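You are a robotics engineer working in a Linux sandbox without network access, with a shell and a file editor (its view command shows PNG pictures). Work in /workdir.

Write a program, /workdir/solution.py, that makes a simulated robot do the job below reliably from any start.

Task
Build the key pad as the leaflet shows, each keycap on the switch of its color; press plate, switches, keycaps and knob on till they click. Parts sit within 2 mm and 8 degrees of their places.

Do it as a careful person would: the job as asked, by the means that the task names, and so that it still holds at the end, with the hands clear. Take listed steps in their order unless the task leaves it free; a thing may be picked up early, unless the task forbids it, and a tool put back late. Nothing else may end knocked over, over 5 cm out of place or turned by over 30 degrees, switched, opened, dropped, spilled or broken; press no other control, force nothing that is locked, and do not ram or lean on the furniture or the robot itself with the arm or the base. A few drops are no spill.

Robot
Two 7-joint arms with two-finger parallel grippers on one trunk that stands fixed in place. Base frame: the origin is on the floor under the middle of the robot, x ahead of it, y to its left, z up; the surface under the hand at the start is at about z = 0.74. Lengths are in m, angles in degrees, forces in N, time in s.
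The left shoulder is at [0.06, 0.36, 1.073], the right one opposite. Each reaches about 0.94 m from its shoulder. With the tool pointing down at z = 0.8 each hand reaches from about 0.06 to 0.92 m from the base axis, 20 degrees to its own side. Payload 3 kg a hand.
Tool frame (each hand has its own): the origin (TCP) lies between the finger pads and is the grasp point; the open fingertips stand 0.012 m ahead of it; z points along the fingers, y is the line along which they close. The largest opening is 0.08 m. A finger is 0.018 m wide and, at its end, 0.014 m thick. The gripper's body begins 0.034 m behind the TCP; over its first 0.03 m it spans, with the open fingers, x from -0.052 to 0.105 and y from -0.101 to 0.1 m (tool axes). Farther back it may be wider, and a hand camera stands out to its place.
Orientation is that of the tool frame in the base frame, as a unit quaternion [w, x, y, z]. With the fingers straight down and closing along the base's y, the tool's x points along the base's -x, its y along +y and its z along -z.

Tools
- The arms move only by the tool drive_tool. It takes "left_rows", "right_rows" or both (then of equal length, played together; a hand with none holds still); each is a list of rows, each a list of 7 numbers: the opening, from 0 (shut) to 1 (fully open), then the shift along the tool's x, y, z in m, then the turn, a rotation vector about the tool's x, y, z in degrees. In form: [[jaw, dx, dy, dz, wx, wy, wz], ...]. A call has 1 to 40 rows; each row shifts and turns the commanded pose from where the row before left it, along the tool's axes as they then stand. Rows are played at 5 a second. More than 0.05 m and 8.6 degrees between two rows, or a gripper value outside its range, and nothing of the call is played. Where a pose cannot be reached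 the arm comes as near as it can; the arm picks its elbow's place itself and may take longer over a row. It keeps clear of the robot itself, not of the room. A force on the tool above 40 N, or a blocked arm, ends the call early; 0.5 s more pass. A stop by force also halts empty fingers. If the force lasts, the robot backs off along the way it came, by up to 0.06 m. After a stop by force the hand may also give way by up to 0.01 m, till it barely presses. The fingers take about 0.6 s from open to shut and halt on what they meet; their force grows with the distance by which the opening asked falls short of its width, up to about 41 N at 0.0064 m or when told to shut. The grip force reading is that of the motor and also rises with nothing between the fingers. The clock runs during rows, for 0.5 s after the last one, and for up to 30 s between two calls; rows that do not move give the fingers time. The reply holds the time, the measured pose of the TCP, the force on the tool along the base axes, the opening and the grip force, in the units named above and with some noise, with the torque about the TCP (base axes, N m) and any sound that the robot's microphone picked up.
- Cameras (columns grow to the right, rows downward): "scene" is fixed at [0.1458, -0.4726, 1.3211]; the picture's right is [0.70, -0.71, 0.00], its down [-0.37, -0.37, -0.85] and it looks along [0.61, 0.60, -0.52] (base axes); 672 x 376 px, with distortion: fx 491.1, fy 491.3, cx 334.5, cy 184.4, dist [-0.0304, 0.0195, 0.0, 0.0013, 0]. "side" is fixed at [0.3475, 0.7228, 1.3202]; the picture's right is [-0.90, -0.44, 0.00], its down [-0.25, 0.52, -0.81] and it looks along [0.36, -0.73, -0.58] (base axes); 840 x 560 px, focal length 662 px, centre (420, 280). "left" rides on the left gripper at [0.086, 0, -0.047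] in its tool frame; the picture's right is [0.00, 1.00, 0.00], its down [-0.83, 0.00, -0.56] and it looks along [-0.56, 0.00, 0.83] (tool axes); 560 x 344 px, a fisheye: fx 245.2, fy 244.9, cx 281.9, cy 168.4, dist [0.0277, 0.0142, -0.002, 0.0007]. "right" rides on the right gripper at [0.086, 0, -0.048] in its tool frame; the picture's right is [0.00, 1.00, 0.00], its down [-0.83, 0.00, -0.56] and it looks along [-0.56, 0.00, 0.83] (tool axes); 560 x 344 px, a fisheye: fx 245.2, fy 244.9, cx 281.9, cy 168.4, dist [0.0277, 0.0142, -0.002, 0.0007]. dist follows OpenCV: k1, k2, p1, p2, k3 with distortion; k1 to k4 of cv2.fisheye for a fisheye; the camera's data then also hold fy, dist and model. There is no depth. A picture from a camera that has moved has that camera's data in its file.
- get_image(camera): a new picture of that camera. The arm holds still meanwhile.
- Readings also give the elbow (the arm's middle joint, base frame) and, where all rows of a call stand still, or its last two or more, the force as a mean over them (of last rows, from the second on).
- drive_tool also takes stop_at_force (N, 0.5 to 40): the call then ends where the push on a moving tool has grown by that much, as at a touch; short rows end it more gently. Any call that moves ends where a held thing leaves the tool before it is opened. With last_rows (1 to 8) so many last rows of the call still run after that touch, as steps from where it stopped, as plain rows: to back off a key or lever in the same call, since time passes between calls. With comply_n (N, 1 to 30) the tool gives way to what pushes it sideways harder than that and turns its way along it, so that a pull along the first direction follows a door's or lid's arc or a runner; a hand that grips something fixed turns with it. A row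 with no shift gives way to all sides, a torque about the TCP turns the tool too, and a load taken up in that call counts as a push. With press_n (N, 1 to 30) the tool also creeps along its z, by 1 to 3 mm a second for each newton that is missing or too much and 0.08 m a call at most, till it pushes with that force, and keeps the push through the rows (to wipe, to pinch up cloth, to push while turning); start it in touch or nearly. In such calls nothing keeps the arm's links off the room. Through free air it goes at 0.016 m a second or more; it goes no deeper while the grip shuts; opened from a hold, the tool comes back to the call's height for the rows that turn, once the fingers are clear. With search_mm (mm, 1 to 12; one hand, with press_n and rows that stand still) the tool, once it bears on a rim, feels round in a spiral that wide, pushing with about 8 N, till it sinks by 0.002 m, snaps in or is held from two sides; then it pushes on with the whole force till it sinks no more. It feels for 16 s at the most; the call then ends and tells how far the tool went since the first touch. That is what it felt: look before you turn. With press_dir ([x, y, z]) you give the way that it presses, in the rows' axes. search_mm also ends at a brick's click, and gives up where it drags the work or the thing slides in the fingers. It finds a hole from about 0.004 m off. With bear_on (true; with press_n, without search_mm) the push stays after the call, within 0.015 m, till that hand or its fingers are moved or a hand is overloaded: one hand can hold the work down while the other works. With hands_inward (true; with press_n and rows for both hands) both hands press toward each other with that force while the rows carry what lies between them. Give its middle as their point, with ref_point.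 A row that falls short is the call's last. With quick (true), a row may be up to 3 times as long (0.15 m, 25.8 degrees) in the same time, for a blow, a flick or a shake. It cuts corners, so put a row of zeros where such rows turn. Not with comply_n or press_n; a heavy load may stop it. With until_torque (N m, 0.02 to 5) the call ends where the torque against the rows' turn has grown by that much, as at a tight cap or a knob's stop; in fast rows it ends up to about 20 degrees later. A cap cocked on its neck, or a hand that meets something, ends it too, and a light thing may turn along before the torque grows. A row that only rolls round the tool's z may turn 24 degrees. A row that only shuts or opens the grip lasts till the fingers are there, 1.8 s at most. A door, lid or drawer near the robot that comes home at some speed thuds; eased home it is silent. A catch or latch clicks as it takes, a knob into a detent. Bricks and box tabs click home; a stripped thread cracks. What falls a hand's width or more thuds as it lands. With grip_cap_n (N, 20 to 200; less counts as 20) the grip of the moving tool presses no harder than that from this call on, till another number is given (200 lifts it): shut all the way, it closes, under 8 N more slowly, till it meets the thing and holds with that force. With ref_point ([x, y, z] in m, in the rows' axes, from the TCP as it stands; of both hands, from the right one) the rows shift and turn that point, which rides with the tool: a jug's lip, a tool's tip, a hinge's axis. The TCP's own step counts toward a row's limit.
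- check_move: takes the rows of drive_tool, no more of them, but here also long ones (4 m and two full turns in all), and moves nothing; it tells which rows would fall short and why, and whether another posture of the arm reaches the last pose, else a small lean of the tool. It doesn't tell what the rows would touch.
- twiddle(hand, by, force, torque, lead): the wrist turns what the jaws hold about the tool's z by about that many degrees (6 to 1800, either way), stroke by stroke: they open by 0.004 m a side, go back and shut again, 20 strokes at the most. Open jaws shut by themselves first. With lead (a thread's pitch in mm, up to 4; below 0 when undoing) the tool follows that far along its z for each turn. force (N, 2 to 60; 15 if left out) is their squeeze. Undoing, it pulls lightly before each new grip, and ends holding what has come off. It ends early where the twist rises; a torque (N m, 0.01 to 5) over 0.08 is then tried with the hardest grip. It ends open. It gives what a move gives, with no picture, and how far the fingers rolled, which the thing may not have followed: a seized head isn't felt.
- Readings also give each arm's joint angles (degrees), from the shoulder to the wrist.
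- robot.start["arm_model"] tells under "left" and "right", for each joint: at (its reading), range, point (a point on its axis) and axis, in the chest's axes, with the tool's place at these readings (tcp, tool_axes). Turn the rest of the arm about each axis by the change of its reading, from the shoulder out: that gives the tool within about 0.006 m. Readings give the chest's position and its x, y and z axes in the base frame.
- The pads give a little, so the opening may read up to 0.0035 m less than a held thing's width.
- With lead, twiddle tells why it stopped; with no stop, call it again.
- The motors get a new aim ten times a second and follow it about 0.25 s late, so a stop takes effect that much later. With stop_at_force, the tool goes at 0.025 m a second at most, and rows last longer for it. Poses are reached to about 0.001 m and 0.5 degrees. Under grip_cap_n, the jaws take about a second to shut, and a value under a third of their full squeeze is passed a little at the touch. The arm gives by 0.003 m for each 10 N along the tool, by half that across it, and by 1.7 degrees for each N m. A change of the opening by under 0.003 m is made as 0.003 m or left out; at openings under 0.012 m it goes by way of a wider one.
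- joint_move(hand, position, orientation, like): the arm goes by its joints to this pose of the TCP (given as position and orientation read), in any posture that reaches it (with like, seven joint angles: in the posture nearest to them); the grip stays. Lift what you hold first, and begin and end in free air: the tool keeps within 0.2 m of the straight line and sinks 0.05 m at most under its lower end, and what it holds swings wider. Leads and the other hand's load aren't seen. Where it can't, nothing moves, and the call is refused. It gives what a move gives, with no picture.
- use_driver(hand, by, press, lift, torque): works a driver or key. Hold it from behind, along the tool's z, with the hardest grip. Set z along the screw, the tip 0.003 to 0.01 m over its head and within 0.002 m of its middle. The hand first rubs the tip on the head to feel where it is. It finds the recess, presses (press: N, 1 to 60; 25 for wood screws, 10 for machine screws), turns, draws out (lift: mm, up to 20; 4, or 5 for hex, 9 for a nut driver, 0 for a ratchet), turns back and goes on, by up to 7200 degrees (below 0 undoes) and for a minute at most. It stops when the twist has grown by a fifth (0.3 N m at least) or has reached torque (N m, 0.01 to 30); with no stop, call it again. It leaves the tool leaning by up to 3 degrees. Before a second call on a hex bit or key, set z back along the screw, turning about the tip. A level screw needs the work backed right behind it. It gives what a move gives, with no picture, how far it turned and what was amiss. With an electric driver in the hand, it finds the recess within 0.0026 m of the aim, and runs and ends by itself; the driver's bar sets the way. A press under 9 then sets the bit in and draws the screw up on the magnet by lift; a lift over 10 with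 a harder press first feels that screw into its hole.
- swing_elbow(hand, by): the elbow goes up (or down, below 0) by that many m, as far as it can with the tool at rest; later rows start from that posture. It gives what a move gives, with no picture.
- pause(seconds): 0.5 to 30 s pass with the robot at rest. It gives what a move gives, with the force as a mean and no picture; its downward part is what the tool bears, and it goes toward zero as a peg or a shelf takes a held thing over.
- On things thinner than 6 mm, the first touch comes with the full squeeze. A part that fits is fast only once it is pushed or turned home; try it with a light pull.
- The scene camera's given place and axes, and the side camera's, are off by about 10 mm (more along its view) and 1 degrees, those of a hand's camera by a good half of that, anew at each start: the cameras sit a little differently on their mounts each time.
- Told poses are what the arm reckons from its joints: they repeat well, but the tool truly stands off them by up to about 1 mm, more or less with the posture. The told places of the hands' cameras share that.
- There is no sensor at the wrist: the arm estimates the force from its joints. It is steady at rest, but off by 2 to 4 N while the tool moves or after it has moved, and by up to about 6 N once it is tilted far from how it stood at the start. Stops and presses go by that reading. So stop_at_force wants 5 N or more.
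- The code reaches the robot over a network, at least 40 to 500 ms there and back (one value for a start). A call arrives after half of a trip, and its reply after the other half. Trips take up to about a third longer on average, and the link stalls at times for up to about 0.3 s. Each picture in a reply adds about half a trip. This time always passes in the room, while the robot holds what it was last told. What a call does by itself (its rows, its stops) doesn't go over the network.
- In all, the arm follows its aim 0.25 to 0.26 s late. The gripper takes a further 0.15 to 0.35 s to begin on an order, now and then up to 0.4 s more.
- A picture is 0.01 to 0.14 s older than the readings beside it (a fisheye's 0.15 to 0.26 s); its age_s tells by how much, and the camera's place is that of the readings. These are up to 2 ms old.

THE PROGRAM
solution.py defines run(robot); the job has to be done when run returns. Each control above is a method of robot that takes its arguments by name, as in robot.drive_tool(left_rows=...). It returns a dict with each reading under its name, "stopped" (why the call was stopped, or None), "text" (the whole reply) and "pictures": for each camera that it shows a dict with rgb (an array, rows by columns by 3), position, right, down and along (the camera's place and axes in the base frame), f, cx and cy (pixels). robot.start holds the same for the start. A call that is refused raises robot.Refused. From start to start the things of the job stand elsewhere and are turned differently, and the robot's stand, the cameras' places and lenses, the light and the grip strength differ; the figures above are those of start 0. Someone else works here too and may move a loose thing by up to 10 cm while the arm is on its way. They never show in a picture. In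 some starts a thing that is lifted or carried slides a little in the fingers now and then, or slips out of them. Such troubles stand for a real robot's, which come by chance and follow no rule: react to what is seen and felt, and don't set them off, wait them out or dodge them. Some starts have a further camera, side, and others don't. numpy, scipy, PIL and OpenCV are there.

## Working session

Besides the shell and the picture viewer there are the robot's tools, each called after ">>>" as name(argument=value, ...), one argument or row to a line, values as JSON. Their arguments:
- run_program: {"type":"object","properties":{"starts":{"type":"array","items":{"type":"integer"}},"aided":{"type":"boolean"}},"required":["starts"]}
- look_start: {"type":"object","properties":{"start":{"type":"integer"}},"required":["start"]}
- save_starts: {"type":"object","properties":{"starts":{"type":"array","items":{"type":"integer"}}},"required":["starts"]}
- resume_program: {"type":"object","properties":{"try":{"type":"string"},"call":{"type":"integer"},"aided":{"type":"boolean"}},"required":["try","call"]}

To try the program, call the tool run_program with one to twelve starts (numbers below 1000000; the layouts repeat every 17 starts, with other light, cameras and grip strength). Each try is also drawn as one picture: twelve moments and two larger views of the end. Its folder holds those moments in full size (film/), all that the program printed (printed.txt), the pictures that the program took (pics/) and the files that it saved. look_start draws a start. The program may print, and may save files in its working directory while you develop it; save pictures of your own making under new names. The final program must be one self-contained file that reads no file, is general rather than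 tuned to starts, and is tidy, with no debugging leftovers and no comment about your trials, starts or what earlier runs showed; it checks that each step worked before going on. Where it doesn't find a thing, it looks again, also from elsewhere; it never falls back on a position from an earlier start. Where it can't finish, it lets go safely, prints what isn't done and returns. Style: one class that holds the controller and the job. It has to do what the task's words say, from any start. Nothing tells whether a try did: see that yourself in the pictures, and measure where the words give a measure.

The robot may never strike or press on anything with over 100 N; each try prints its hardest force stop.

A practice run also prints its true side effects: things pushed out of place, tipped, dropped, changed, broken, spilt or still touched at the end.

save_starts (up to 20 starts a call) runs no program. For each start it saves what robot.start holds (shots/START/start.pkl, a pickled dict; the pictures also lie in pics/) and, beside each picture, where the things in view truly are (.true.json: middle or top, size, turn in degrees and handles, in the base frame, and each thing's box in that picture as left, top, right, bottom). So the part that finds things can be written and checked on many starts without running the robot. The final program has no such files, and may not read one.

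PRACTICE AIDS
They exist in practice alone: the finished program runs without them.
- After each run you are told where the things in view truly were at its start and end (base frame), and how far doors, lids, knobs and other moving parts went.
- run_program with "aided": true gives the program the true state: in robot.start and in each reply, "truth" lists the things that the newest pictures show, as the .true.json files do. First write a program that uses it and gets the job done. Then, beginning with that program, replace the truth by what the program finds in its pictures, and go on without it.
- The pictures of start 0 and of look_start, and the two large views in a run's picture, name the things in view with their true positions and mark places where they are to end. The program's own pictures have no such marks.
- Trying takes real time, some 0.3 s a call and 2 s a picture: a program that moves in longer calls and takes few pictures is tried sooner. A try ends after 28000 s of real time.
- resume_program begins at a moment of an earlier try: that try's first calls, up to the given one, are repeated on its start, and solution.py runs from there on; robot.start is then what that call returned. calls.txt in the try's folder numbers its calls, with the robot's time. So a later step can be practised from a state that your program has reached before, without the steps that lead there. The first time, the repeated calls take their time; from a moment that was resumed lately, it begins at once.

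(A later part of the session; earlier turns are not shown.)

>>> run_program(
  starts=[36,37,38,39,41,42,43,44,45,46],
  aided=false,
)

```text
start 36: the program ran to its end; ended at 2094 s after 943 calls; force stops 1, the hardest at 41 N; side effects: none; picture: runs/084_start36/film.png
truly, at the start (base frame, m): pad base middle [0.667, 0.123, 0.754], turned -30.0 degrees; pad circuit board middle [0.745, 0.308, 0.767], turned 49.0 degrees; switch plate middle [0.64, 0.329, 0.757], turned -91.0 degrees; red switch middle [0.8, 0.004, 0.748], turned -34.0 degrees; yellow switch middle [0.639, -0.155, 0.752], turned 155.0 degrees; blue switch middle [0.805, -0.185, 0.748], turned 155.0 degrees; green switch middle [0.595, -0.055, 0.752], turned 2.0 degrees; orange switch middle [0.606, -0.104, 0.752], turned 84.0 degrees; purple switch middle [0.72, -0.129, 0.752], turned 122.0 degrees; red keycap middle [0.602, -0.155, 0.749], turned -9.0 degrees; yellow keycap middle [0.776, -0.144, 0.749], turned 27.0 degrees; blue keycap middle [0.781, -0.038, 0.749], turned 0.0 degrees; green keycap middle [0.659, -0.033, 0.749], turned -125.0 degrees; orange keycap middle [0.808, -0.087, 0.745], turned -3.0 degrees; purple keycap middle [0.725, -0.048, 0.749], turned 89.0 degrees; volume knob middle [0.657, -0.108, 0.752], turned -114.0 degrees
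truly, at the end (base frame, m): pad base middle [0.67, 0.122, 0.754], turned -31.0 degrees; pad circuit board middle [0.671, 0.122, 0.77], turned -31.0 degrees; switch plate middle [0.67, 0.122, 0.763], turned -31.0 degrees; red switch middle [0.645, 0.155, 0.768], turned -31.0 degrees; yellow switch middle [0.667, 0.142, 0.768], turned 149.0 degrees; blue switch middle [0.689, 0.128, 0.768], turned -121.0 degrees; green switch middle [0.629, 0.129, 0.768], turned 59.0 degrees; orange switch middle [0.652, 0.116, 0.768], turned 59.0 degrees; purple switch middle [0.674, 0.103, 0.768], turned -121.0 degrees; red keycap middle [0.645, 0.155, 0.776], turned -31.0 degrees; yellow keycap middle [0.667, 0.142, 0.776], turned 59.0 degrees; blue keycap middle [0.689, 0.128, 0.776], turned 59.0 degrees; green keycap middle [0.629, 0.129, 0.776], turned -121.0 degrees; orange keycap middle [0.652, 0.116, 0.776], turned 59.0 degrees; purple keycap middle [0.674, 0.103, 0.776], turned 59.0 degrees; volume knob middle [0.71, 0.098, 0.778], turned -71.0 degrees
181 red switch is not where it was.
575 yellow keycap has slipped out of the fingers.
796 orange keycap has slipped out of the fingers.
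811 orange keycap has slipped out of the fingers.
The key pad is built.
calls 943 pictures 147 t 2093.4 todo []

start 37: the program ran to its end; ended at 1676 s after 812 calls; force stops 0; side effects: none; picture: runs/084_start37/film.png
truly, at the start (base frame, m): pad base middle [0.72, 0.118, 0.754], turned -87.0 degrees; pad circuit board middle [0.746, 0.308, 0.768], turned -92.0 degrees; switch plate middle [0.651, 0.312, 0.757], turned -92.0 degrees; red switch middle [0.607, -0.064, 0.752], turned 87.0 degrees; yellow switch middle [0.615, -0.125, 0.752], turned -90.0 degrees; blue switch middle [0.658, -0.161, 0.752], turned -8.0 degrees; green switch middle [0.646, -0.045, 0.752], turned -38.0 degrees; orange switch middle [0.684, 0.009, 0.748], turned 90.0 degrees; purple switch middle [0.615, -0.081, 0.752], turned -90.0 degrees; red keycap middle [0.608, -0.156, 0.749], turned -7.0 degrees; yellow keycap middle [0.685, -0.082, 0.749], turned 14.0 degrees; blue keycap middle [0.739, -0.026, 0.749], turned 11.0 degrees; green keycap middle [0.722, -0.096, 0.749], turned 85.0 degrees; orange keycap middle [0.677, -0.126, 0.749], turned -29.0 degrees; purple keycap middle [0.68, -0.045, 0.749], turned -165.0 degrees; volume knob middle [0.733, -0.162, 0.752], turned 115.0 degrees
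truly, at the end (base frame, m): pad base middle [0.723, 0.113, 0.754], turned -88.0 degrees; pad circuit board middle [0.723, 0.113, 0.77], turned -88.0 degrees; switch plate middle [0.723, 0.113, 0.763], turned -88.0 degrees; red switch middle [0.736, 0.152, 0.768], turned 93.0 degrees; yellow switch middle [0.737, 0.126, 0.768], turned -178.0 degrees; blue switch middle [0.739, 0.1, 0.768], turned 3.0 degrees; green switch middle [0.706, 0.151, 0.768], turned -88.0 degrees; orange switch middle [0.708, 0.125, 0.768], turned 92.0 degrees; purple switch middle [0.709, 0.099, 0.768], turned -178.0 degrees; red keycap middle [0.736, 0.152, 0.776], turned -178.0 degrees; yellow keycap middle [0.737, 0.126, 0.776], turned 2.0 degrees; blue keycap middle [0.739, 0.1, 0.776], turned 2.0 degrees; green keycap middle [0.706, 0.151, 0.776], turned -178.0 degrees; orange keycap middle [0.708, 0.125, 0.776], turned 3.0 degrees; purple keycap middle [0.709, 0.099, 0.776], turned -87.0 degrees; volume knob middle [0.725, 0.067, 0.778], turned 117.0 degrees
422 red keycap has slipped out of the fingers.
The key pad is built.
calls 812 pictures 127 t 1676.0 todo []

start 38: the program ran to its end; ended at 1243 s after 583 calls; force stops 0; side effects: none; picture: runs/084_start38/film.png
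truly, at the start (base frame, m): pad base middle [0.637, -0.224, 0.754], turned 172.0 degrees; pad circuit board middle [0.61, -0.404, 0.768], turned 89.0 degrees; switch plate middle [0.705, -0.405, 0.757], turned 89.0 degrees; red switch middle [0.75, -0.026, 0.752], turned -5.0 degrees; yellow switch middle [0.735, 0.025, 0.752], turned 90.0 degrees; blue switch middle [0.703, -0.002, 0.752], turned 122.0 degrees; green switch middle [0.735, -0.063, 0.752], turned 90.0 degrees; orange switch middle [0.774, -0.098, 0.748], turned -127.0 degrees; purple switch middle [0.593, 0.073, 0.752], turned 162.0 degrees; red keycap middle [0.663, 0.003, 0.749], turned -123.0 degrees; yellow keycap middle [0.717, 0.071, 0.749], turned -1.0 degrees; blue keycap middle [0.645, 0.07, 0.749], turned 163.0 degrees; green keycap middle [0.678, -0.036, 0.749], turned 24.0 degrees; orange keycap middle [0.604, 0.037, 0.749], turned -150.0 degrees; purple keycap middle [0.741, -0.109, 0.745], turned -85.0 degrees; volume knob middle [0.601, -0.024, 0.752], turned -14.0 degrees
truly, at the end (base frame, m): pad base middle [0.632, -0.22, 0.754], turned 172.0 degrees; pad circuit board middle [0.632, -0.22, 0.77], turned -8.0 degrees; switch plate middle [0.632, -0.22, 0.763], turned -8.0 degrees; red switch middle [0.595, -0.2, 0.768], turned -98.0 degrees; yellow switch middle [0.621, -0.203, 0.768], turned -8.0 degrees; blue switch middle [0.647, -0.207, 0.768], turned 82.0 degrees; green switch middle [0.591, -0.229, 0.768], turned 82.0 degrees; orange switch middle [0.617, -0.233, 0.768], turned 82.0 degrees; purple switch middle [0.643, -0.237, 0.768], turned 82.0 degrees; red keycap middle [0.595, -0.2, 0.776], turned 172.0 degrees; yellow keycap middle [0.621, -0.203, 0.776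], turned -98.0 degrees; blue keycap middle [0.647, -0.207, 0.776], turned 82.0 degrees; green keycap middle [0.591, -0.229, 0.776], turned -8.0 degrees; orange keycap middle [0.617, -0.233, 0.776], turned 82.0 degrees; purple keycap middle [0.643, -0.237, 0.776], turned -98.0 degrees; volume knob middle [0.677, -0.226, 0.778], turned -82.0 degrees
The key pad is built.
calls 583 pictures 88 t 1242.7 todo []

start 39: the program ran to its end; ended at 1702 s after 868 calls; force stops 1, the hardest at 40 N; side effects: none; picture: runs/084_start39/film.png
truly, at the start (base frame, m): pad base middle [0.648, -0.075, 0.754], turned 101.0 degrees; pad circuit board middle [0.608, -0.315, 0.768], turned 104.0 degrees; switch plate middle [0.705, -0.265, 0.757], turned 90.0 degrees; red switch middle [0.676, 0.07, 0.752], turned 165.0 degrees; yellow switch middle [0.674, 0.117, 0.752], turned -164.0 degrees; blue switch middle [0.751, 0.065, 0.752], turned -179.0 degrees; green switch middle [0.593, 0.214, 0.752], turned -110.0 degrees; orange switch middle [0.603, 0.044, 0.748], turned 26.0 degrees; purple switch middle [0.752, 0.102, 0.752], turned 146.0 degrees; red keycap middle [0.714, 0.072, 0.749], turned 95.0 degrees; yellow keycap middle [0.588, 0.175, 0.749], turned 90.0 degrees; blue keycap middle [0.635, 0.039, 0.745], turned -155.0 degrees; green keycap middle [0.588, 0.131, 0.749], turned 90.0 degrees; orange keycap middle [0.636, 0.175, 0.749], turned 90.0 degrees; purple keycap middle [0.578, 0.093, 0.749], turned 46.0 degrees; volume knob middle [0.66, 0.213, 0.752], turned 90.0 degrees
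truly, at the end (base frame, m): pad base middle [0.734, -0.06, 0.754], turned 101.0 degrees; pad circuit board middle [0.734, -0.06, 0.77], turned -79.0 degrees; switch plate middle [0.734, -0.06, 0.763], turned -79.0 degrees; red switch middle [0.742, -0.019, 0.768], turned -169.0 degrees; yellow switch middle [0.747, -0.044, 0.768], turned -169.0 degrees; blue switch middle [0.752, -0.07, 0.768], turned -169.0 degrees; green switch middle [0.712, -0.025, 0.768], turned -79.0 degrees; orange switch middle [0.717, -0.05, 0.768], turned 11.0 degrees; purple switch middle [0.722, -0.076, 0.768], turned -169.0 degrees; red keycap middle [0.742, -0.019, 0.776], turned 101.0 degrees; yellow keycap middle [0.747, -0.044, 0.776], turned 101.0 degrees; blue keycap middle [0.752, -0.07, 0.776], turned -169.0 degrees; green keycap middle [0.712, -0.025, 0.776], turned 11.0 degrees; orange keycap middle [0.717, -0.05, 0.776], turned 101.0 degrees; purple keycap middle [0.722, -0.076, 0.776], turned 11.0 degrees; volume knob middle [0.743, -0.106, 0.778], turned 101.0 degrees
The key pad is built.
calls 868 pictures 134 t 1701.6 todo []

start 41: the program ran to its end; ended at 2887 s after 1423 calls; force stops 11, the hardest at 55 N; side effects: none; picture: runs/084_start41/film.png
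truly, at the start (base frame, m): pad base middle [0.696, -0.146, 0.754], turned -29.0 degrees; pad circuit board middle [0.647, -0.447, 0.764], turned -102.0 degrees; switch plate middle [0.755, -0.365, 0.757], turned 90.0 degrees; red switch middle [0.793, 0.121, 0.752], turned 40.0 degrees; yellow switch middle [0.597, 0.064, 0.748], turned -180.0 degrees; blue switch middle [0.68, 0.039, 0.752], turned 72.0 degrees; green switch middle [0.769, 0.027, 0.752], turned 81.0 degrees; orange switch middle [0.758, -0.027, 0.752], turned 149.0 degrees; purple switch middle [0.661, 0.074, 0.752], turned 9.0 degrees; red keycap middle [0.801, 0.071, 0.749], turned -103.0 degrees; yellow keycap middle [0.586, -0.054, 0.745], turned -156.0 degrees; blue keycap middle [0.719, 0.029, 0.749], turned -69.0 degrees; green keycap middle [0.732, 0.069, 0.749], turned 25.0 degrees; orange keycap middle [0.654, 0.114, 0.749], turned 109.0 degrees; purple keycap middle [0.683, -0.03, 0.749], turned -179.0 degrees; volume knob middle [0.748, 0.119, 0.752], turned -161.0 degrees
truly, at the end (base frame, m): pad base middle [0.676, -0.126, 0.754], turned -29.0 degrees; pad circuit board middle [0.676, -0.126, 0.77], turned -29.0 degrees; switch plate middle [0.676, -0.126, 0.763], turned -29.0 degrees; red switch middle [0.649, -0.094, 0.768], turned 61.0 degrees; yellow switch middle [0.672, -0.106, 0.768], turned -119.0 degrees; blue switch middle [0.695, -0.119, 0.768], turned 61.0 degrees; green switch middle [0.635, -0.12, 0.768], turned 151.0 degrees; orange switch middle [0.657, -0.133, 0.768], turned -119.0 degrees; purple switch middle [0.68, -0.145, 0.768], turned 61.0 degrees; red keycap middle [0.649, -0.094, 0.776], turned -29.0 degrees; yellow keycap middle [0.672, -0.106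, 0.776], turned -118.0 degrees; blue keycap middle [0.695, -0.119, 0.776], turned -28.0 degrees; green keycap middle [0.635, -0.12, 0.776], turned -29.0 degrees; orange keycap middle [0.657, -0.133, 0.776], turned -28.0 degrees; purple keycap middle [0.68, -0.145, 0.776], turned 151.0 degrees; volume knob middle [0.716, -0.148, 0.778], turned -101.0 degrees
888 Trouble: a finger has met something beside the knob.
983 board has jammed off its place.
ABORT 'repeats'
calls 1423 pictures 183 t 2886.5 todo []

start 42: the program ran to its end; ended at 1505 s after 707 calls; force stops 0; side effects: none; picture: runs/084_start42/film.png
truly, at the start (base frame, m): pad base middle [0.67, -0.168, 0.754], turned -34.0 degrees; pad circuit board middle [0.604, -0.359, 0.768], turned 94.0 degrees; switch plate middle [0.699, -0.352, 0.757], turned 94.0 degrees; red switch middle [0.726, 0.031, 0.752], turned -69.0 degrees; yellow switch middle [0.574, 0.025, 0.752], turned 60.0 degrees; blue switch middle [0.606, 0.12, 0.752], turned -3.0 degrees; green switch middle [0.735, -0.013, 0.752], turned 90.0 degrees; orange switch middle [0.704, 0.066, 0.752], turned -27.0 degrees; purple switch middle [0.706, 0.113, 0.752], turned 121.0 degrees; red keycap middle [0.743, 0.118, 0.749], turned 129.0 degrees; yellow keycap middle [0.675, -0.027, 0.749], turned -36.0 degrees; blue keycap middle [0.588, -0.013, 0.749], turned 90.0 degrees; green keycap middle [0.772, -0.055, 0.745], turned 94.0 degrees; orange keycap middle [0.683, 0.013, 0.749], turned 51.0 degrees; purple keycap middle [0.636, -0.013, 0.749], turned 90.0 degrees; volume knob middle [0.72, -0.071, 0.748], turned -58.0 degrees
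truly, at the end (base frame, m): pad base middle [0.673, -0.165, 0.754], turned -34.0 degrees; pad circuit board middle [0.674, -0.164, 0.77], turned -34.0 degrees; switch plate middle [0.673, -0.165, 0.763], turned -34.0 degrees; red switch middle [0.649, -0.13, 0.768], turned -34.0 degrees; yellow switch middle [0.671, -0.145, 0.768], turned 56.0 degrees; blue switch middle [0.692, -0.159, 0.768], turned 56.0 degrees; green switch middle [0.632, -0.155, 0.768], turned 146.0 degrees; orange switch middle [0.654, -0.17, 0.768], turned 56.0 degrees; purple switch middle [0.676, -0.184, 0.768], turned 146.0 degrees; red keycap middle [0.649, -0.13, 0.776], turned 146.0 degrees; yellow keycap middle [0.671, -0.145, 0.776], turned -34.0 degrees; blue keycap middle [0.692, -0.159, 0.776], turned 146.0 degrees; green keycap middle [0.632, -0.155, 0.776], turned 56.0 degrees; orange keycap middle [0.654, -0.17, 0.776], turned -32.0 degrees; purple keycap middle [0.676, -0.184, 0.776], turned 56.0 degrees; volume knob middle [0.712, -0.19, 0.778], turned 11.0 degrees
The key pad is built.
calls 707 pictures 106 t 1504.7 todo []

start 43: the program ran to its end; ended at 233 s after 95 calls; force stops 0; side effects: none; picture: runs/084_start43/film.png
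truly, at the start (base frame, m): pad base middle [0.714, -0.223, 0.754], turned -90.0 degrees; pad circuit board middle [0.667, -0.479, 0.767], turned 55.0 degrees; switch plate middle [0.758, -0.416, 0.757], turned 89.0 degrees; red switch middle [0.737, -0.019, 0.752], turned 90.0 degrees; yellow switch middle [0.642, 0.055, 0.752], turned -91.0 degrees; blue switch middle [0.78, -0.017, 0.752], turned 8.0 degrees; green switch middle [0.73, 0.014, 0.752], turned 70.0 degrees; orange switch middle [0.826, 0.077, 0.749], turned 54.0 degrees; purple switch middle [0.746, 0.07, 0.752], turned 141.0 degrees; red keycap middle [0.686, -0.019, 0.749], turned 90.0 degrees; yellow keycap middle [0.768, 0.021, 0.749], turned 92.0 degrees; blue keycap middle [0.638, -0.063, 0.749], turned 90.0 degrees; green keycap middle [0.791, -0.078, 0.749], turned 23.0 degrees; orange keycap middle [0.686, 0.025, 0.749], turned 90.0 degrees; purple keycap middle [0.725, -0.08, 0.749], turned 62.0 degrees; volume knob middle [0.71, 0.063, 0.752], turned 90.0 degrees
truly, at the end (base frame, m): pad base middle [0.714, -0.223, 0.754], turned -90.0 degrees; pad circuit board middle [0.667, -0.479, 0.767], turned 55.0 degrees; switch plate middle [0.758, -0.416, 0.757], turned 89.0 degrees; red switch middle [0.737, -0.019, 0.752], turned 90.0 degrees; yellow switch middle [0.642, 0.055, 0.752], turned -91.0 degrees; blue switch middle [0.78, -0.017, 0.752], turned 8.0 degrees; green switch middle [0.73, 0.014, 0.752], turned 70.0 degrees; orange switch middle [0.826, 0.077, 0.749], turned 54.0 degrees; purple switch middle [0.746, 0.07, 0.752], turned 141.0 degrees; red keycap middle [0.686, -0.019, 0.749], turned 90.0 degrees; yellow keycap middle [0.768, 0.021, 0.749], turned 92.0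 degrees; blue keycap middle [0.638, -0.063, 0.749], turned 90.0 degrees; green keycap middle [0.791, -0.078, 0.749], turned 23.0 degrees; orange keycap middle [0.686, 0.025, 0.749], turned 90.0 degrees; purple keycap middle [0.725, -0.08, 0.749], turned 62.0 degrees; volume knob middle [0.71, 0.063, 0.752], turned 90.0 degrees
44 board is not to be seen.
ABORT 'repeats'
calls 95 pictures 36 t 232.4 todo ['board']

start 44: the program ran to its end; ended at 2473 s after 1108 calls; force stops 0; side effects: none; picture: runs/084_start44/film.png
truly, at the start (base frame, m): pad base middle [0.686, -0.084, 0.754], turned 152.0 degrees; pad circuit board middle [0.641, -0.27, 0.768], turned 109.0 degrees; switch plate middle [0.752, -0.312, 0.757], turned 86.0 degrees; red switch middle [0.737, 0.081, 0.752], turned 90.0 degrees; yellow switch middle [0.784, 0.027, 0.752], turned 25.0 degrees; blue switch middle [0.615, 0.134, 0.752], turned 179.0 degrees; green switch middle [0.8, 0.073, 0.752], turned 132.0 degrees; orange switch middle [0.79, 0.124, 0.752], turned 58.0 degrees; purple switch middle [0.647, 0.17, 0.752], turned 77.0 degrees; red keycap middle [0.704, 0.053, 0.749], turned -21.0 degrees; yellow keycap middle [0.69, 0.125, 0.749], turned 166.0 degrees; blue keycap middle [0.745, 0.118, 0.749], turned 64.0 degrees; green keycap middle [0.638, 0.081, 0.749], turned 90.0 degrees; orange keycap middle [0.822, -0.003, 0.745], turned 140.0 degrees; purple keycap middle [0.759, 0.163, 0.749], turned -105.0 degrees; volume knob middle [0.71, 0.163, 0.752], turned 90.0 degrees
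truly, at the end (base frame, m): pad base middle [0.683, -0.086, 0.754], turned 153.0 degrees; pad circuit board middle [0.682, -0.086, 0.77], turned -27.0 degrees; switch plate middle [0.683, -0.086, 0.763], turned -27.0 degrees; red switch middle [0.655, -0.055, 0.768], turned 152.0 degrees; yellow switch middle [0.678, -0.067, 0.768], turned 152.0 degrees; blue switch middle [0.701, -0.079, 0.768], turned -117.0 degrees; green switch middle [0.641, -0.082, 0.768], turned -117.0 degrees; orange switch middle [0.664, -0.094, 0.768], turned 152.0 degrees; purple switch middle [0.687, -0.105, 0.768], turned 63.0 degrees; red keycap middle [0.655, -0.055, 0.776], turned 62.0 degrees; yellow keycap middle [0.678, -0.067, 0.776], turned -118.0 degrees; blue keycap middle [0.701, -0.079, 0.776], turned 152.0 degrees; green keycap middle [0.641, -0.082, 0.776], turned 63.0 degrees; orange keycap middle [0.664, -0.094, 0.776], turned -28.0 degrees; purple keycap middle [0.687, -0.105, 0.776], turned -118.0 degrees; volume knob middle [0.723, -0.107, 0.778], turned -171.0 degrees
The key pad is built.
calls 1108 pictures 172 t 2473.3 todo []

start 45: the program ran to its end; ended at 1974 s after 988 calls; force stops 0; side effects: none; picture: runs/084_start45/film.png
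truly, at the start (base frame, m): pad base middle [0.704, -0.112, 0.754], turned -64.0 degrees; pad circuit board middle [0.664, -0.3, 0.768], turned 90.0 degrees; switch plate middle [0.759, -0.299, 0.757], turned 90.0 degrees; red switch middle [0.738, 0.051, 0.752], turned 136.0 degrees; yellow switch middle [0.739, 0.163, 0.752], turned 70.0 degrees; blue switch middle [0.726, 0.086, 0.752], turned 1.0 degrees; green switch middle [0.826, 0.023, 0.749], turned -120.0 degrees; orange switch middle [0.792, 0.172, 0.752], turned -22.0 degrees; purple switch middle [0.786, 0.04, 0.752], turned -2.0 degrees; red keycap middle [0.638, 0.023, 0.749], turned -96.0 degrees; yellow keycap middle [0.638, 0.125, 0.749], turned 90.0 degrees; blue keycap middle [0.593, 0.164, 0.745], turned 4.0 degrees; green keycap middle [0.728, 0.019, 0.749], turned -4.0 degrees; orange keycap middle [0.701, 0.122, 0.749], turned -41.0 degrees; purple keycap middle [0.686, 0.037, 0.749], turned 90.0 degrees; volume knob middle [0.777, 0.076, 0.752], turned -90.0 degrees
truly, at the end (base frame, m): pad base middle [0.697, -0.112, 0.754], turned -65.0 degrees; pad circuit board middle [0.697, -0.112, 0.77], turned 115.0 degrees; switch plate middle [0.697, -0.112, 0.763], turned 115.0 degrees; red switch middle [0.699, -0.154, 0.768], turned -155.0 degrees; yellow switch middle [0.689, -0.13, 0.768], turned 115.0 degrees; blue switch middle [0.678, -0.106, 0.768], turned 25.0 degrees; green switch middle [0.727, -0.141, 0.768], turned -155.0 degrees; orange switch middle [0.716, -0.118, 0.768], turned 25.0 degrees; purple switch middle [0.705, -0.094, 0.768], turned 115.0 degrees; red keycap middle [0.699, -0.154, 0.776], turned -65.0 degrees; yellow keycap middle [0.689, -0.13, 0.776],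 turned -155.0 degrees; blue keycap middle [0.678, -0.106, 0.776], turned 114.0 degrees; green keycap middle [0.727, -0.141, 0.776], turned -65.0 degrees; orange keycap middle [0.716, -0.118, 0.776], turned 24.0 degrees; purple keycap middle [0.705, -0.094, 0.776], turned 24.0 degrees; volume knob middle [0.678, -0.07, 0.778], turned -83.0 degrees
41 Trouble: a finger has met something beside the board.
79 plate has slipped out of the fingers.
100 Trouble: it is not plain to see how the plate is held.
The key pad is built.
calls 988 pictures 155 t 1974.0 todo []

start 46: the program ran to its end; ended at 2801 s after 1415 calls; force stops 5, the hardest at 42 N; side effects: none; picture: runs/084_start46/film.png
truly, at the start (base frame, m): pad base middle [0.705, -0.133, 0.754], turned 12.0 degrees; pad circuit board middle [0.643, -0.295, 0.768], turned -56.0 degrees; switch plate middle [0.755, -0.307, 0.757], turned 90.0 degrees; red switch middle [0.682, 0.094, 0.752], turned 31.0 degrees; yellow switch middle [0.785, 0.125, 0.752], turned 90.0 degrees; blue switch middle [0.747, 0.132, 0.752], turned 34.0 degrees; green switch middle [0.784, 0.168, 0.752], turned -34.0 degrees; orange switch middle [0.737, 0.037, 0.752], turned 90.0 degrees; purple switch middle [0.776, 0.091, 0.752], turned -163.0 degrees; red keycap middle [0.699, 0.035, 0.749], turned -163.0 degrees; yellow keycap middle [0.629, 0.122, 0.749], turned -156.0 degrees; blue keycap middle [0.734, 0.083, 0.749], turned -30.0 degrees; green keycap middle [0.622, 0.07, 0.749], turned 145.0 degrees; orange keycap middle [0.795, 0.023, 0.749], turned -140.0 degrees; purple keycap middle [0.652, 0.165, 0.749], turned -164.0 degrees; volume knob middle [0.71, 0.163, 0.752], turned 90.0 degrees
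truly, at the end (base frame, m): pad base middle [0.738, -0.117, 0.754], turned 11.0 degrees; pad circuit board middle [0.737, -0.117, 0.769], turned -169.0 degrees; switch plate middle [0.738, -0.117, 0.763], turned -169.0 degrees; red switch middle [0.779, -0.124, 0.768], turned -79.0 degrees; yellow switch middle [0.754, -0.129, 0.768], turned 11.0 degrees; blue switch middle [0.728, -0.134, 0.768], turned -79.0 degrees; green switch middle [0.774, -0.095, 0.768], turned -79.0 degrees; orange switch middle [0.748, -0.1, 0.768], turned 101.0 degrees; purple switch middle [0.723, -0.105, 0.768], turned -79.0 degrees; red keycap middle [0.779, -0.124, 0.776], turned 101.0 degrees; yellow keycap middle [0.754, -0.129, 0.776], turned 11.0 degrees; blue keycap middle [0.728, -0.134, 0.776], turned -79.0 degrees; green keycap middle [0.774, -0.095, 0.776], turned -169.0 degrees; orange keycap middle [0.748, -0.1, 0.776], turned 102.0 degrees; purple keycap middle [0.723, -0.105, 0.776], turned -169.0 degrees; volume knob middle [0.692, -0.126, 0.777], turned 48.0 degrees
438 fingers have not taken hold of the purple switch.
1080 board has jammed off its place.
ABORT 'repeats'
calls 1415 pictures 180 t 2801.0 todo []
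```

```bash
cd /workdir; cat dev/tr.sh; grep -v ' \. ' runs/084_start43/trace.txt | cut -c1-190 | head -70; ls runs/084_start43/pics | head -50
```

```text
#!/bin/bash
# tr.sh run [from-call] [lines] [m]  (m: with motion lines)
f=/workdir/runs/$1/trace.txt
awk -v a=${2:-0} '{ if ($1 ~ /^[0-9]+$/) on=($1>=a); if (on) print }' $f | if [ -z "$4" ]; then grep -v ' \. [lr] '; else cat; fi | grep -v '< plan_grip' | sed -E 's/ +/ /g' | cut -c1-190 | head -${3:-40}
   0    0     0 > survey []
   1    0     8 > calibrate [plate]
   3    1    14   < match plate <plate [ 762.07 -422.64  754.87] y88.2 t0.5 s1.00>  (0.3s)
  12    4    27   * swing_elbow right [ -28.   36.   23.  111.  -16.   20. -102.] -> [ -20.   34.   15.  112.   -4.   19. -110.] [0.1 0.3 0. ]
  16    5    34   * swing_elbow right [ -31.   41.   25.   94.  -22.   50. -173.] -> [ -23.   39.   15.   95.  -13.   48. -178.] [0.  0.  0.1]
  22    8    42 < calibrate   <plate [ 758.84 -417.11  758.88] y88.9 t0.1 s1.00> mount [ 5.6  -1.08 -5.43] [-0.15 -0.05 -0.88] (1.5s)
  22    8    42 > locate [base, 12.49]
  25    9    51   < match base <base [ 714.61 -222.94  739.29] y90.4 t0.4 s0.93>  (0.1s)
  27   10    53   < track base True <base [ 714.46 -223.1   739.85] y90.2 t0.1 s0.88> (0.0s)
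  27   10    53 < locate   <base [ 714.46 -223.1   739.85] y90.2 t0.1 s0.88> (0.1s)
  27   10    53 > read_leaflet []
  29   10    59   * swing_elbow right [  11.   24.   22.  111.  -12.   48. -142.] -> [  11.   24.   22.  111.  -12.   48. -142.] [ 0.  -0.1 -0.1]
  31   11    62   < track leaflet True <leaflet [ 577.39 -137.07  740.02] y92.1 t0.0 s0.78> (0.0s)
  31   11    62 < plan_grip board <grip right sq0 c24.3 o22.0 [606.25 -49.17 771.02] y-160 l15>  (0.2s)
  31   11    62 < plan_grip plate <grip right sq1 c0.5 o66.0 [ 758.82 -417.11  765.18] y89 l0>  (0.0s)
  31   11    62 < plan_grip board <grip right sq0 c24.3 o22.0 [606.25 -49.17 771.02] y-160 l15>  (0.2s)
  31   11    62 < plan_grip plate <grip right sq1 c0.5 o66.0 [ 758.82 -417.11  765.18] y89 l0>  (0.0s)
  31   11    62 > take [board]
  31   11    62   < plan_grip board <grip right sq0 c24.3 o22.0 [606.25 -49.17 771.02] y-160 l15>  (0.2s)
  31   11    62   > locate [board, -160]
  33   12    65     < match board None  (0.5s)
  35   13    68     < match board None  (0.9s)
  37   14    71     < match board None  (0.5s)
  41   15    83     < match board None  (2.2s)
  44   16    96     < match board None  (0.5s)
  44   16    96   ! locate RuntimeError('the board is not to be seen')
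  44   16    96 ! take RuntimeError('the board is not to be seen')
  44   16    96 > recover []
  44   16    96 > take [board]
  44   16    96   < plan_grip board <grip right sq0 c24.3 o22.0 [606.25 -49.17 771.02] y-160 l15>  (0.2s)
  44   16    96   > locate [board, -160]
  46   17    99     < match board None  (0.5s)
  48   18   102     < match board None  (0.9s)
  50   19   105     < match board None  (0.5s)
  53   20   117     < match board None  (2.1s)
  56   21   130     < match board None  (0.5s)
  56   21   130   ! locate RuntimeError('the board is not to be seen')
  56   21   130 ! take RuntimeError('the board is not to be seen')
  56   21   130 > recover []
  56   21   130 > take [board]
  56   21   130   < plan_grip board <grip right sq0 c24.3 o22.0 [606.25 -49.17 771.02] y-160 l15>  (0.2s)
  56   21   130   > locate [board, -160]
  58   22   132     < match board None  (0.5s)
  60   23   135     < match board None  (0.9s)
  62   24   138     < match board None  (0.5s)
  66   25   150     < match board None  (2.3s)
  69   26   164     < match board None  (0.5s)
  69   26   164   ! locate RuntimeError('the board is not to be seen')
  69   26   164 ! take RuntimeError('the board is not to be seen')
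  69   26   164 > recover []
  69   26   164 > take [board]
  69   26   164   < plan_grip board <grip right sq0 c24.3 o22.0 [606.25 -49.17 771.02] y-160 l15>  (0.2s)
  69   26   164   > locate [board, -160]
  71   27   166     < match board None  (0.5s)
  73   28   169     < match board None  (0.9s)
  75   29   172     < match board None  (0.5s)
  79   30   185     < match board None  (2.3s)
  82   31   198     < match board None  (0.6s)
  82   31   198   ! locate RuntimeError('the board is not to be seen')
  82   31   198 ! take RuntimeError('the board is not to be seen')
  82   31   198 > recover []
  82   31   198 > take [board]
  82   31   198   < plan_grip board <grip right sq0 c24.3 o22.0 [606.25 -49.17 771.02] y-160 l15>  (0.2s)
  82   31   198   > locate [board, -160]
  84   32   201     < match board None  (0.5s)
  86   33   204     < match board None  (0.9s)
  88   34   207     < match board None  (0.5s)
  92   35   219     < match board None  (2.3s)
  95   36   232     < match board None  (0.6s)
  95   36   232   ! locate RuntimeError('the board is not to be seen')
000_left.json
000_left.png
000_right.json
000_right.png
000_scene.json
000_scene.png
000_side.json
000_side.png
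005_right.json
005_right.png
007_right.json
007_right.png
011_right.json
011_right.png
013_right.json
013_right.png
018_right.json
018_right.png
023_right.json
023_right.png
026_right.json
026_right.png
028_right.json
028_right.png
032_right.json
032_right.png
034_right.json
034_right.png
039_right.json
039_right.png
042_right.json
042_right.png
044_right.json
044_right.png
047_right.json
047_right.png
052_right.json
052_right.png
056_right.json
056_right.png
058_right.json
058_right.png
061_right.json
061_right.png
064_right.json
064_right.png
068_right.json
068_right.png
072_right.json
072_right.png
```

```bash
cd /workdir; grep -n -E "check_board|force_back|verify|stopped|pop|force on" runs/084_start41/trace.txt | cut -c1-200 | head -60; echo; grep -n -E "check_board|force_back|verify|stopped|pop|force on" runs/084_start46/trace.txt | cut -c1-200 | head -60
```

```text
64:  48   16    99     . r 18 [ 728.6 -164.   766.3] F [-0.8 -0.2  1.9] w56.8  stopped in row 20 (right hand): the force on the tool change
110:  74   23   147     . r 12 [ 695.9 -146.7  772.1] F [1.4 0.8 0.1] w57.6  stopped in row 11 (right hand): the force on the tool change
250: 164   41   352     . l 12 [794.4 119.9 761.3] F [-0.3 -0.8  0.7] w23.5  stopped in row 10 (left hand): the force on the tool changed
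251: 165   41   353     . l 5 [794.4 119.9 761.3] F [0.2 0.4 1.2] w23.5  stopped in row 5 (left hand): the force on the tool changed 
287: 186   44   406     . r 12 [719.7  -8.7 756.3] F [-3.5 -1.8  5.8] w24.0  stopped in row 14 (right hand): the force on the tool change
288: 187   44   407     . r 3 [719.8  -8.7 756.3] F [-0.9 -0.3  0.2] w24.0  stopped in row 3 (right hand): the force on the tool changed
309: 203   45   435     . r 5 [ 669.8 -113.3  783.3] F [ 0.6  0.  -0.4] w12.7  stopped in row 5 (right hand): the force on the tool changed
311: 205   45   440     . r 3 [ 669.5 -114.   783.5] F [0.5 0.1 0.1] w12.7  stopped in row 4 (right hand): the force on the tool changed
313: 207   45   444     . r 3 [ 670.3 -114.3  783.5] F [0.2 0.3 0.6] w12.7  stopped in row 3 (right hand): the force on the tool changed
315: 209   45   450     . r 3 [ 670.  -113.8  783.4] F [-1.2 -0.4  0. ] w12.7  stopped in row 3 (right hand): the force on the tool changed
317: 211   45   457     . r 3 [ 669.6 -114.2  782.7] F [-2.4  1.1  0.5] w12.7  stopped in row 3 (right hand): the force on the tool changed
319: 213   45   462     . r 3 [ 669.  -113.7  780. ] F [-5.8  1.3  4.4] w12.7  stopped in row 5 (right hand): the force on the tool changed
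351: 234   48   497     . r 10 [595.1  64.2 754.3] F [-1.   0.8 -1. ] w23.6  stopped in row 11 (right hand): the force on the tool change
352: 235   48   499     . r 3 [595.1  64.3 754.3] F [-1.   0.3 -1.3] w23.6  stopped in row 4 (right hand): the force on the tool changed
401: 266   52   568     . r 5 [ 693.5 -126.3  782.3] F [-0.8  0.6 -0.5] w12.7  stopped in row 5 (right hand): the force on the tool changed
403: 268   52   572     . r 3 [ 693.  -126.3  781.2] F [-1.7  0.4 -0.2] w12.7  stopped in row 4 (right hand): the force on the tool changed
494: 327   59   679     . r 9 [768.5  26.9 758.1] F [-3.  -0.8  5.2] w23.6  stopped in row 11 (right hand): the force on the tool change
495: 328   59   680     . r 2 [768.8  26.8 758.1] F [-0.3  0.5  0.2] w23.6  stopped in row 3 (right hand): the force on the tool changed
573: 379   66   783     . r 11 [759.  -25.2 761.4] F [-1.7  1.8  0.9] w23.6  stopped in row 10 (right hand): the force on the tool change
574: 380   66   785     . r 5 [759.  -25.3 761.2] F [-1.4  1.2  1.1] w23.8  stopped in row 4 (right hand): the force on the tool changed
637: 422   71   866     . r 5 [ 702.3 -164.   783.2] F [-1.8  0.3  0.1] w12.7  stopped in row 5 (right hand): the force on the tool changed
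639: 424   71   870     . r 3 [ 702.  -164.1  782.5] F [-2.   0.2 -0.4] w12.7  stopped in row 3 (right hand): the force on the tool changed
641: 426   71   875     . r 2 [ 702.2 -164.   780.4] F [-0.8 -0.1 -0.4] w12.7  stopped in row 3 (right hand): the force on the tool changed
752: 498   80  1030     . r 5 [ 672.5 -112.   789.3] F [-1.5 -0.9  0.5] w16.9  stopped in row 5 (right hand): the force on the tool changed
814: 537   85  1116     . r 9 [585.7 -68.  754.1] F [-0.3  1.7  0.8] w26.0  stopped in row 10 (right hand): the force on the tool change
815: 538   85  1118     . r 2 [585.6 -68.  754.1] F [-0.4  1.1  0.8] w26.0  stopped in row 3 (right hand): the force on the tool changed
845: 555   88  1157     . r 9 [ 623.1 -201.3  752.5] F [ 0.6  1.3 -0.7] w25.8  stopped in row 10 (right hand): the force on the tool change
846: 556   88  1158     . r 3 [ 623.1 -201.3  752.5] F [ 0.9  1.2 -0.8] w25.8  stopped in row 4 (right hand): the force on the tool changed
860: 565   89  1177     . r 4 [ 695.9 -124.5  787.8] F [-3.9 -0.6  5.5] w16.9  stopped in row 6 (right hand): the force on the tool changed
892: 584   92  1210     . r 10 [718.9  29.5 756.2] F [-1.  -0.9 -1.1] w25.9  stopped in row 11 (right hand): the force on the tool change
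893: 585   92  1211     . r 2 [719.1  29.6 756.2] F [-4.1 -3.   4.8] w25.9  stopped in row 4 (right hand): the force on the tool changed
940: 615   96  1270     . r 9 [732.   70.4 757.2] F [-2.5  1.  -0.2] w25.9  stopped in row 9 (right hand): the force on the tool changed
972: 636   99  1310     . r 9 [719.3  38.7 756.2] F [-1.5  0.7  0.5] w25.8  stopped in row 10 (right hand): the force on the tool change
1017: 665  103  1361     . r 9 [683.2 -27.  756.1] F [-1.2  0.6  0.7] w26.4  stopped in row 10 (right hand): the force on the tool change
1018: 666  103  1363     . r 2 [683.4 -26.9 756.1] F [-4.2 -1.1  6.7] w26.4  stopped in row 4 (right hand): the force on the tool changed
1123: 748  122  1563     . l 7 [653.8 138.8 761.3] F [-0.5 -0.2 -0.5] w0.0  stopped in row 8 (left hand): the force on the tool changed 
1148: 764  125  1598     . r 9 [651.6 100.  757.4] F [-1.8 -0.1 -0.2] w25.9  stopped in row 10 (right hand): the force on the tool change
1149: 765  125  1600     . r 3 [651.6 100.  757.4] F [-1.5 -0.7 -0.1] w25.9  stopped in row 4 (right hand): the force on the tool changed
1180: 785  128  1637     . r 9 [672.2  74.7 756.1] F [-1.2  0.8  0.4] w25.8  stopped in row 10 (right hand): the force on the tool change
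1181: 786  128  1639     . r 2 [672.2  74.7 756.1] F [-3.8 -1.3  5.9] w25.8  stopped in row 4 (right hand): the force on the tool changed
1199: 799  129  1664     . r 6 [ 679.3 -153.3  788.2] F [-1.6 -1.9  6.9] w17.2  stopped in row 8 (right hand): the force on the tool changed
1214: 811  129  1687   . r 0 [ 679.7 -153.1  786.9] F [-0.8 -1.6  1.1] w19.0 ['heard: pop'] 
1275: 850  133  1768     . l 7 [749.3 141.8 761.3] F [ 0.7 -1.   1.7] w0.0  stopped in row 8 (left hand): the force on the tool changed 
1332: 887  138  1858     . r 11 [768.8 102.5 779.7] F [-0.2  0.5 -0.4] w29.0  stopped in row 12 (right hand): the arm was blocked (forearm
1358: 902  141  1889     . r 12 [763.2 102.8 759. ] F [-1.8  0.9  4.6] w29.0  stopped in row 14 (right hand): the force on the tool change
1387: 920  144  1925     . r 11 [721.1  38.9 756.3] F [-4.8 -2.3  5.2] w28.9  stopped in row 13 (right hand): the force on the tool change
1407: 935  145  1952     . r 4 [ 740.1 -167.4  797.4] F [-1.7  0.8  1.2] w19.9  stopped in row 5 (right hand): the force on the tool changed
1431: 955  145  1983 > verify []
1432: 955  145  1983   > check_board []
1438: 960  147  1992     > force_back [<tool [ 740.8  -167.14  784.66] y149.5 t180.0 s0.00>, [-861.19  508.27    2.95], 0.0208]
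1462: 983  147  2054   ! check_board RuntimeError('the board has jammed off its place')
1464: 983  147  2054   > check_board []
1470: 988  149  2062     > force_back [<tool [ 734.79 -162.35  784.5 ] y149.9 t180.0 s0.00>, [-864.92  501.91    3.22], 0.0208]
1495:1012  149  2137   ! check_board RuntimeError('the board has jammed off its place')
1497:1012  149  2137   > check_board []
1503:1017  151  2144     > force_back [<tool [ 730.15 -158.98  784.53] y150.3 t180.0 s0.00>, [-868.5   495.67    4.93], 0.0208]
1530:1043  151  2217   ! check_board RuntimeError('the board has jammed off its place')
1532:1043  151  2217   > check_board []
1538:1048  153  2224     > force_back [<tool [ 726.75 -155.6   784.52] y150.8 t180.0 s0.00>, [-872.32  488.92    3.35], 0.0208]
1565:1074  153  2308   ! check_board RuntimeError('the board has jammed off its place')

67:  51   16    95     . r 17 [ 682.5 -137.1  769.4] F [-0.5 -0.7 -1.7] w56.7  stopped in row 17 (right hand): the force on the tool change
117:  81   23   144     . r 11 [ 706.4 -131.9  776.5] F [1.  0.  0.3] w57.4  stopped in row 7 (right hand): the force on the tool changed
119:  83   23   149     . r 6 [ 706.2 -132.9  772. ] F [-0.1 -0.9  1.5] w57.4  stopped in row 7 (right hand): the force on the tool changed
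256: 167   41   335     . r 12 [681.   94.1 755.5] F [-3.8  0.6  4.6] w23.9  stopped in row 14 (right hand): the force on the tool change
275: 181   42   359     . r 5 [ 746.1 -139.4  783.2] F [ 1.2  0.9 -0.8] w12.6  stopped in row 3 (right hand): the force on the tool changed
312: 204   45   401     . l 12 [785.9 124.5 756.3] F [-0.1  0.5  2.1] w23.0  stopped in row 12 (left hand): the force on the tool changed
313: 205   45   402     . l 2 [785.9 124.6 756.3] F [-0.6  0.6  2.1] w23.2  stopped in row 3 (left hand): the force on the tool changed 
367: 239   49   468     . r 5 [ 718.5 -145.2  782.2] F [ 0.3 -0.2  1.2] w12.6  stopped in row 5 (right hand): the force on the tool changed
407: 265   52   512     . l 12 [748.7 132.2 756.3] F [-0.2 -0.5  1. ] w23.6  stopped in row 13 (left hand): the force on the tool changed
408: 266   52   514     . l 2 [748.8 132.2 756.4] F [-3.7  1.   7. ] w23.6  stopped in row 4 (left hand): the force on the tool changed 
457: 297   56   577     . r 5 [ 694.  -150.4  780. ] F [0.  0.4 1. ] w12.6  stopped in row 6 (right hand): the force on the tool changed
488: 318   59   611     . l 12 [786.3 168.4 761.5] F [0.1 0.  1.7] w23.6  stopped in row 9 (left hand): the force on the tool changed 
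489: 319   59   612     . l 5 [786.3 168.4 761.4] F [-0.6  0.5  1.7] w23.6  stopped in row 4 (left hand): the force on the tool changed 
534: 345   63   669     . r 5 [ 737.8 -109.8  782.9] F [-0.4 -0.4 -0.6] w12.6  stopped in row 5 (right hand): the force on the tool changed
664: 430   75   820     . r 9 [770.9  84.5 758. ] F [-2.9 -2.1  5.6] w29.5  stopped in row 11 (right hand): the force on the tool change
740: 479   82   928     . r 5 [ 685.3 -121.5  780.4] F [-0.4 -1.  -1.7] w12.6  stopped in row 6 (right hand): the force on the tool changed
771: 498   85   958     . r 9 [697.8  34.6 755.7] F [ 0.1 -0.7  0.2] w25.6  stopped in row 10 (right hand): the force on the tool change
772: 499   85   959     . r 2 [698.1  34.8 755.7] F [-0.8  1.2  0.1] w25.6  stopped in row 3 (right hand): the force on the tool changed
881: 565   93  1106     . r 9 [634.3 123.1 756.9] F [-2.6 -2.6  5.4] w31.0  stopped in row 11 (right hand): the force on the tool change
1013: 651  104  1253     . r 5 [ 689.9 -150.4  786.3] F [-0.  -0.   2.7] w16.9  stopped in row 7 (right hand): the force on the tool changed
1128: 722  114  1388     . r 9 [660.9  50.3 755.7] F [-0.8 -1.  -0.5] w25.7  stopped in row 10 (right hand): the force on the tool change
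1178: 754  117  1446     . l 7 [657.6 188.  761.5] F [ 0.  -1.   0.2] w0.0  stopped in row 8 (left hand): the force on the tool changed 
1207: 771  119  1485     . l 7 [646.7 174.9 761.4] F [1.2 0.3 0.5] w0.0  stopped in row 8 (left hand): the force on the tool changed 
1208: 772  119  1486     . l 3 [646.7 174.9 761.4] F [1.3 0.3 0.2] w0.0  stopped in row 4 (left hand): the force on the tool changed 
1294: 830  126  1581   . r 5 [ 682.6 -119.6  813.1] F [-0.6  0.  -0.6] w18.5 ['heard: pop'] 
1414: 902  137  1757     . l 9 [791.2  51.7 759.3] F [-2.3  1.1  7. ] w25.9  stopped in row 11 (left hand): the force on the tool changed
1449: 926  140  1805     . r 9 [706.4  51.4 755.4] F [-3.8 -2.4  6.2] w25.6  stopped in row 11 (right hand): the force on the tool change
1487: 956  141  1854   . r 0 [ 707.4 -109.9  786.6] F [-1.8 -1.2  0.4] w18.7 ['heard: pop'] 
1612:1035  152  2015     . r 4 [ 653.2 -141.   797.4] F [-0.7 -0.1 -1.3] w20.0  stopped in row 4 (right hand): the force on the tool changed
1614:1037  152  2020     . r 2 [ 652.6 -141.5  796.2] F [-5.8 -2.4  7.1] w20.0  stopped in row 4 (right hand): the force on the tool changed
1635:1054  152  2041 > verify []
1636:1054  152  2041   > check_board []
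1641:1058  154  2045     > force_back [<tool [ 650.98 -141.04  784.22] y-167.0 t180.0 s0.00>, [975.62 218.98 -14.69], 0.0208]
1664:1080  154  2117   ! check_board RuntimeError('the board has jammed off its place')
1666:1080  154  2117   > check_board []
1671:1084  156  2121     > force_back [<tool [ 656.06 -138.16  784.78] y-167.5 t180.0 s0.00>, [976.74 214.25  -8.29], 0.0208]
1695:1107  156  2194   ! check_board RuntimeError('the board has jammed off its place')
1697:1107  156  2194   > check_board []
1702:1111  158  2199     > force_back [<tool [ 660.9  -135.93  784.82] y-168.0 t180.0 s0.00>, [978.45 206.35  -6.83], 0.0208]
1725:1133  158  2270   ! check_board RuntimeError('the board has jammed off its place')
1727:1133  158  2270   > check_board []
1732:1137  160  2274     > force_back [<tool [ 666.28 -134.12  784.34] y-168.1 t180.0 s0.00>, [979.06 203.48  -5.51], 0.0208]
1756:1160  160  2342   ! check_board RuntimeError('the board has jammed off its place')
1758:1160  160  2342   > check_board []
1763:1164  162  2346     > force_back [<tool [ 671.34 -132.95  784.58] y-168.0 t180.0 s0.00>, [978.91 204.16  -7.87], 0.0208]
1787:1187  162  2418   ! check_board RuntimeError('the board has jammed off its place')
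1789:1187  162  2418   > check_board []
1794:1191  164  2422     > force_back [<tool [ 676.64 -130.75  784.79] y-168.4 t180.0 s0.00>, [980.04 198.61  -8.24], 0.0208]
1817:1213  164  2494   ! check_board RuntimeError('the board has jammed off its place')
1819:1213  164  2494   > check_board []
1824:1217  166  2498     > force_back [<tool [ 682.14 -128.96  784.71] y-168.7 t180.0 s0.00>, [980.84 194.76  -4.14], 0.0208]
1844:1236  166  2544   ! check_board RuntimeError('the board has jammed off its place')
1846:1236  166  2544   > check_board []
1851:1240  168  2548     > force_back [<tool [ 684.71 -128.07  784.65] y-168.9 t180.0 s0.00>, [981.67 190.4   -8.74], 0.0208]
1874:1262  168  2614   ! check_board RuntimeError('the board has jammed off its place')
1905:1287  170  2644         . r 1 [ 779.1 -125.1  792.8] F [-2.1 -0.2 39.6] w0.2  stopped in row 3 (right hand): the force on the tool passed 
1937:1312  172  2675         . r 1 [ 752.3 -129.6  792.9] F [-1.1 -0.8 42.4] w0.0  stopped in row 3 (right hand): the force on the tool passed 
1971:1339  174  2707         . r 1 [ 727.5 -134.8  792.9] F [-0.7 -0.4  4.1] w0.0  stopped in row 2 (right hand): the force on the tool passed 
2007:1368  176  2742         . r 1 [773.  -94.3 792.9] F [-1.7 -1.   4.7] w0.0  stopped in row 2 (right hand): the force on the tool passed 
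2038:1392  178  2771         . r 1 [ 721.7 -106.8  792.8] F [-0.1 -2.   5.7] w0.0  stopped in row 2 (right hand): the force on the tool passed 
```

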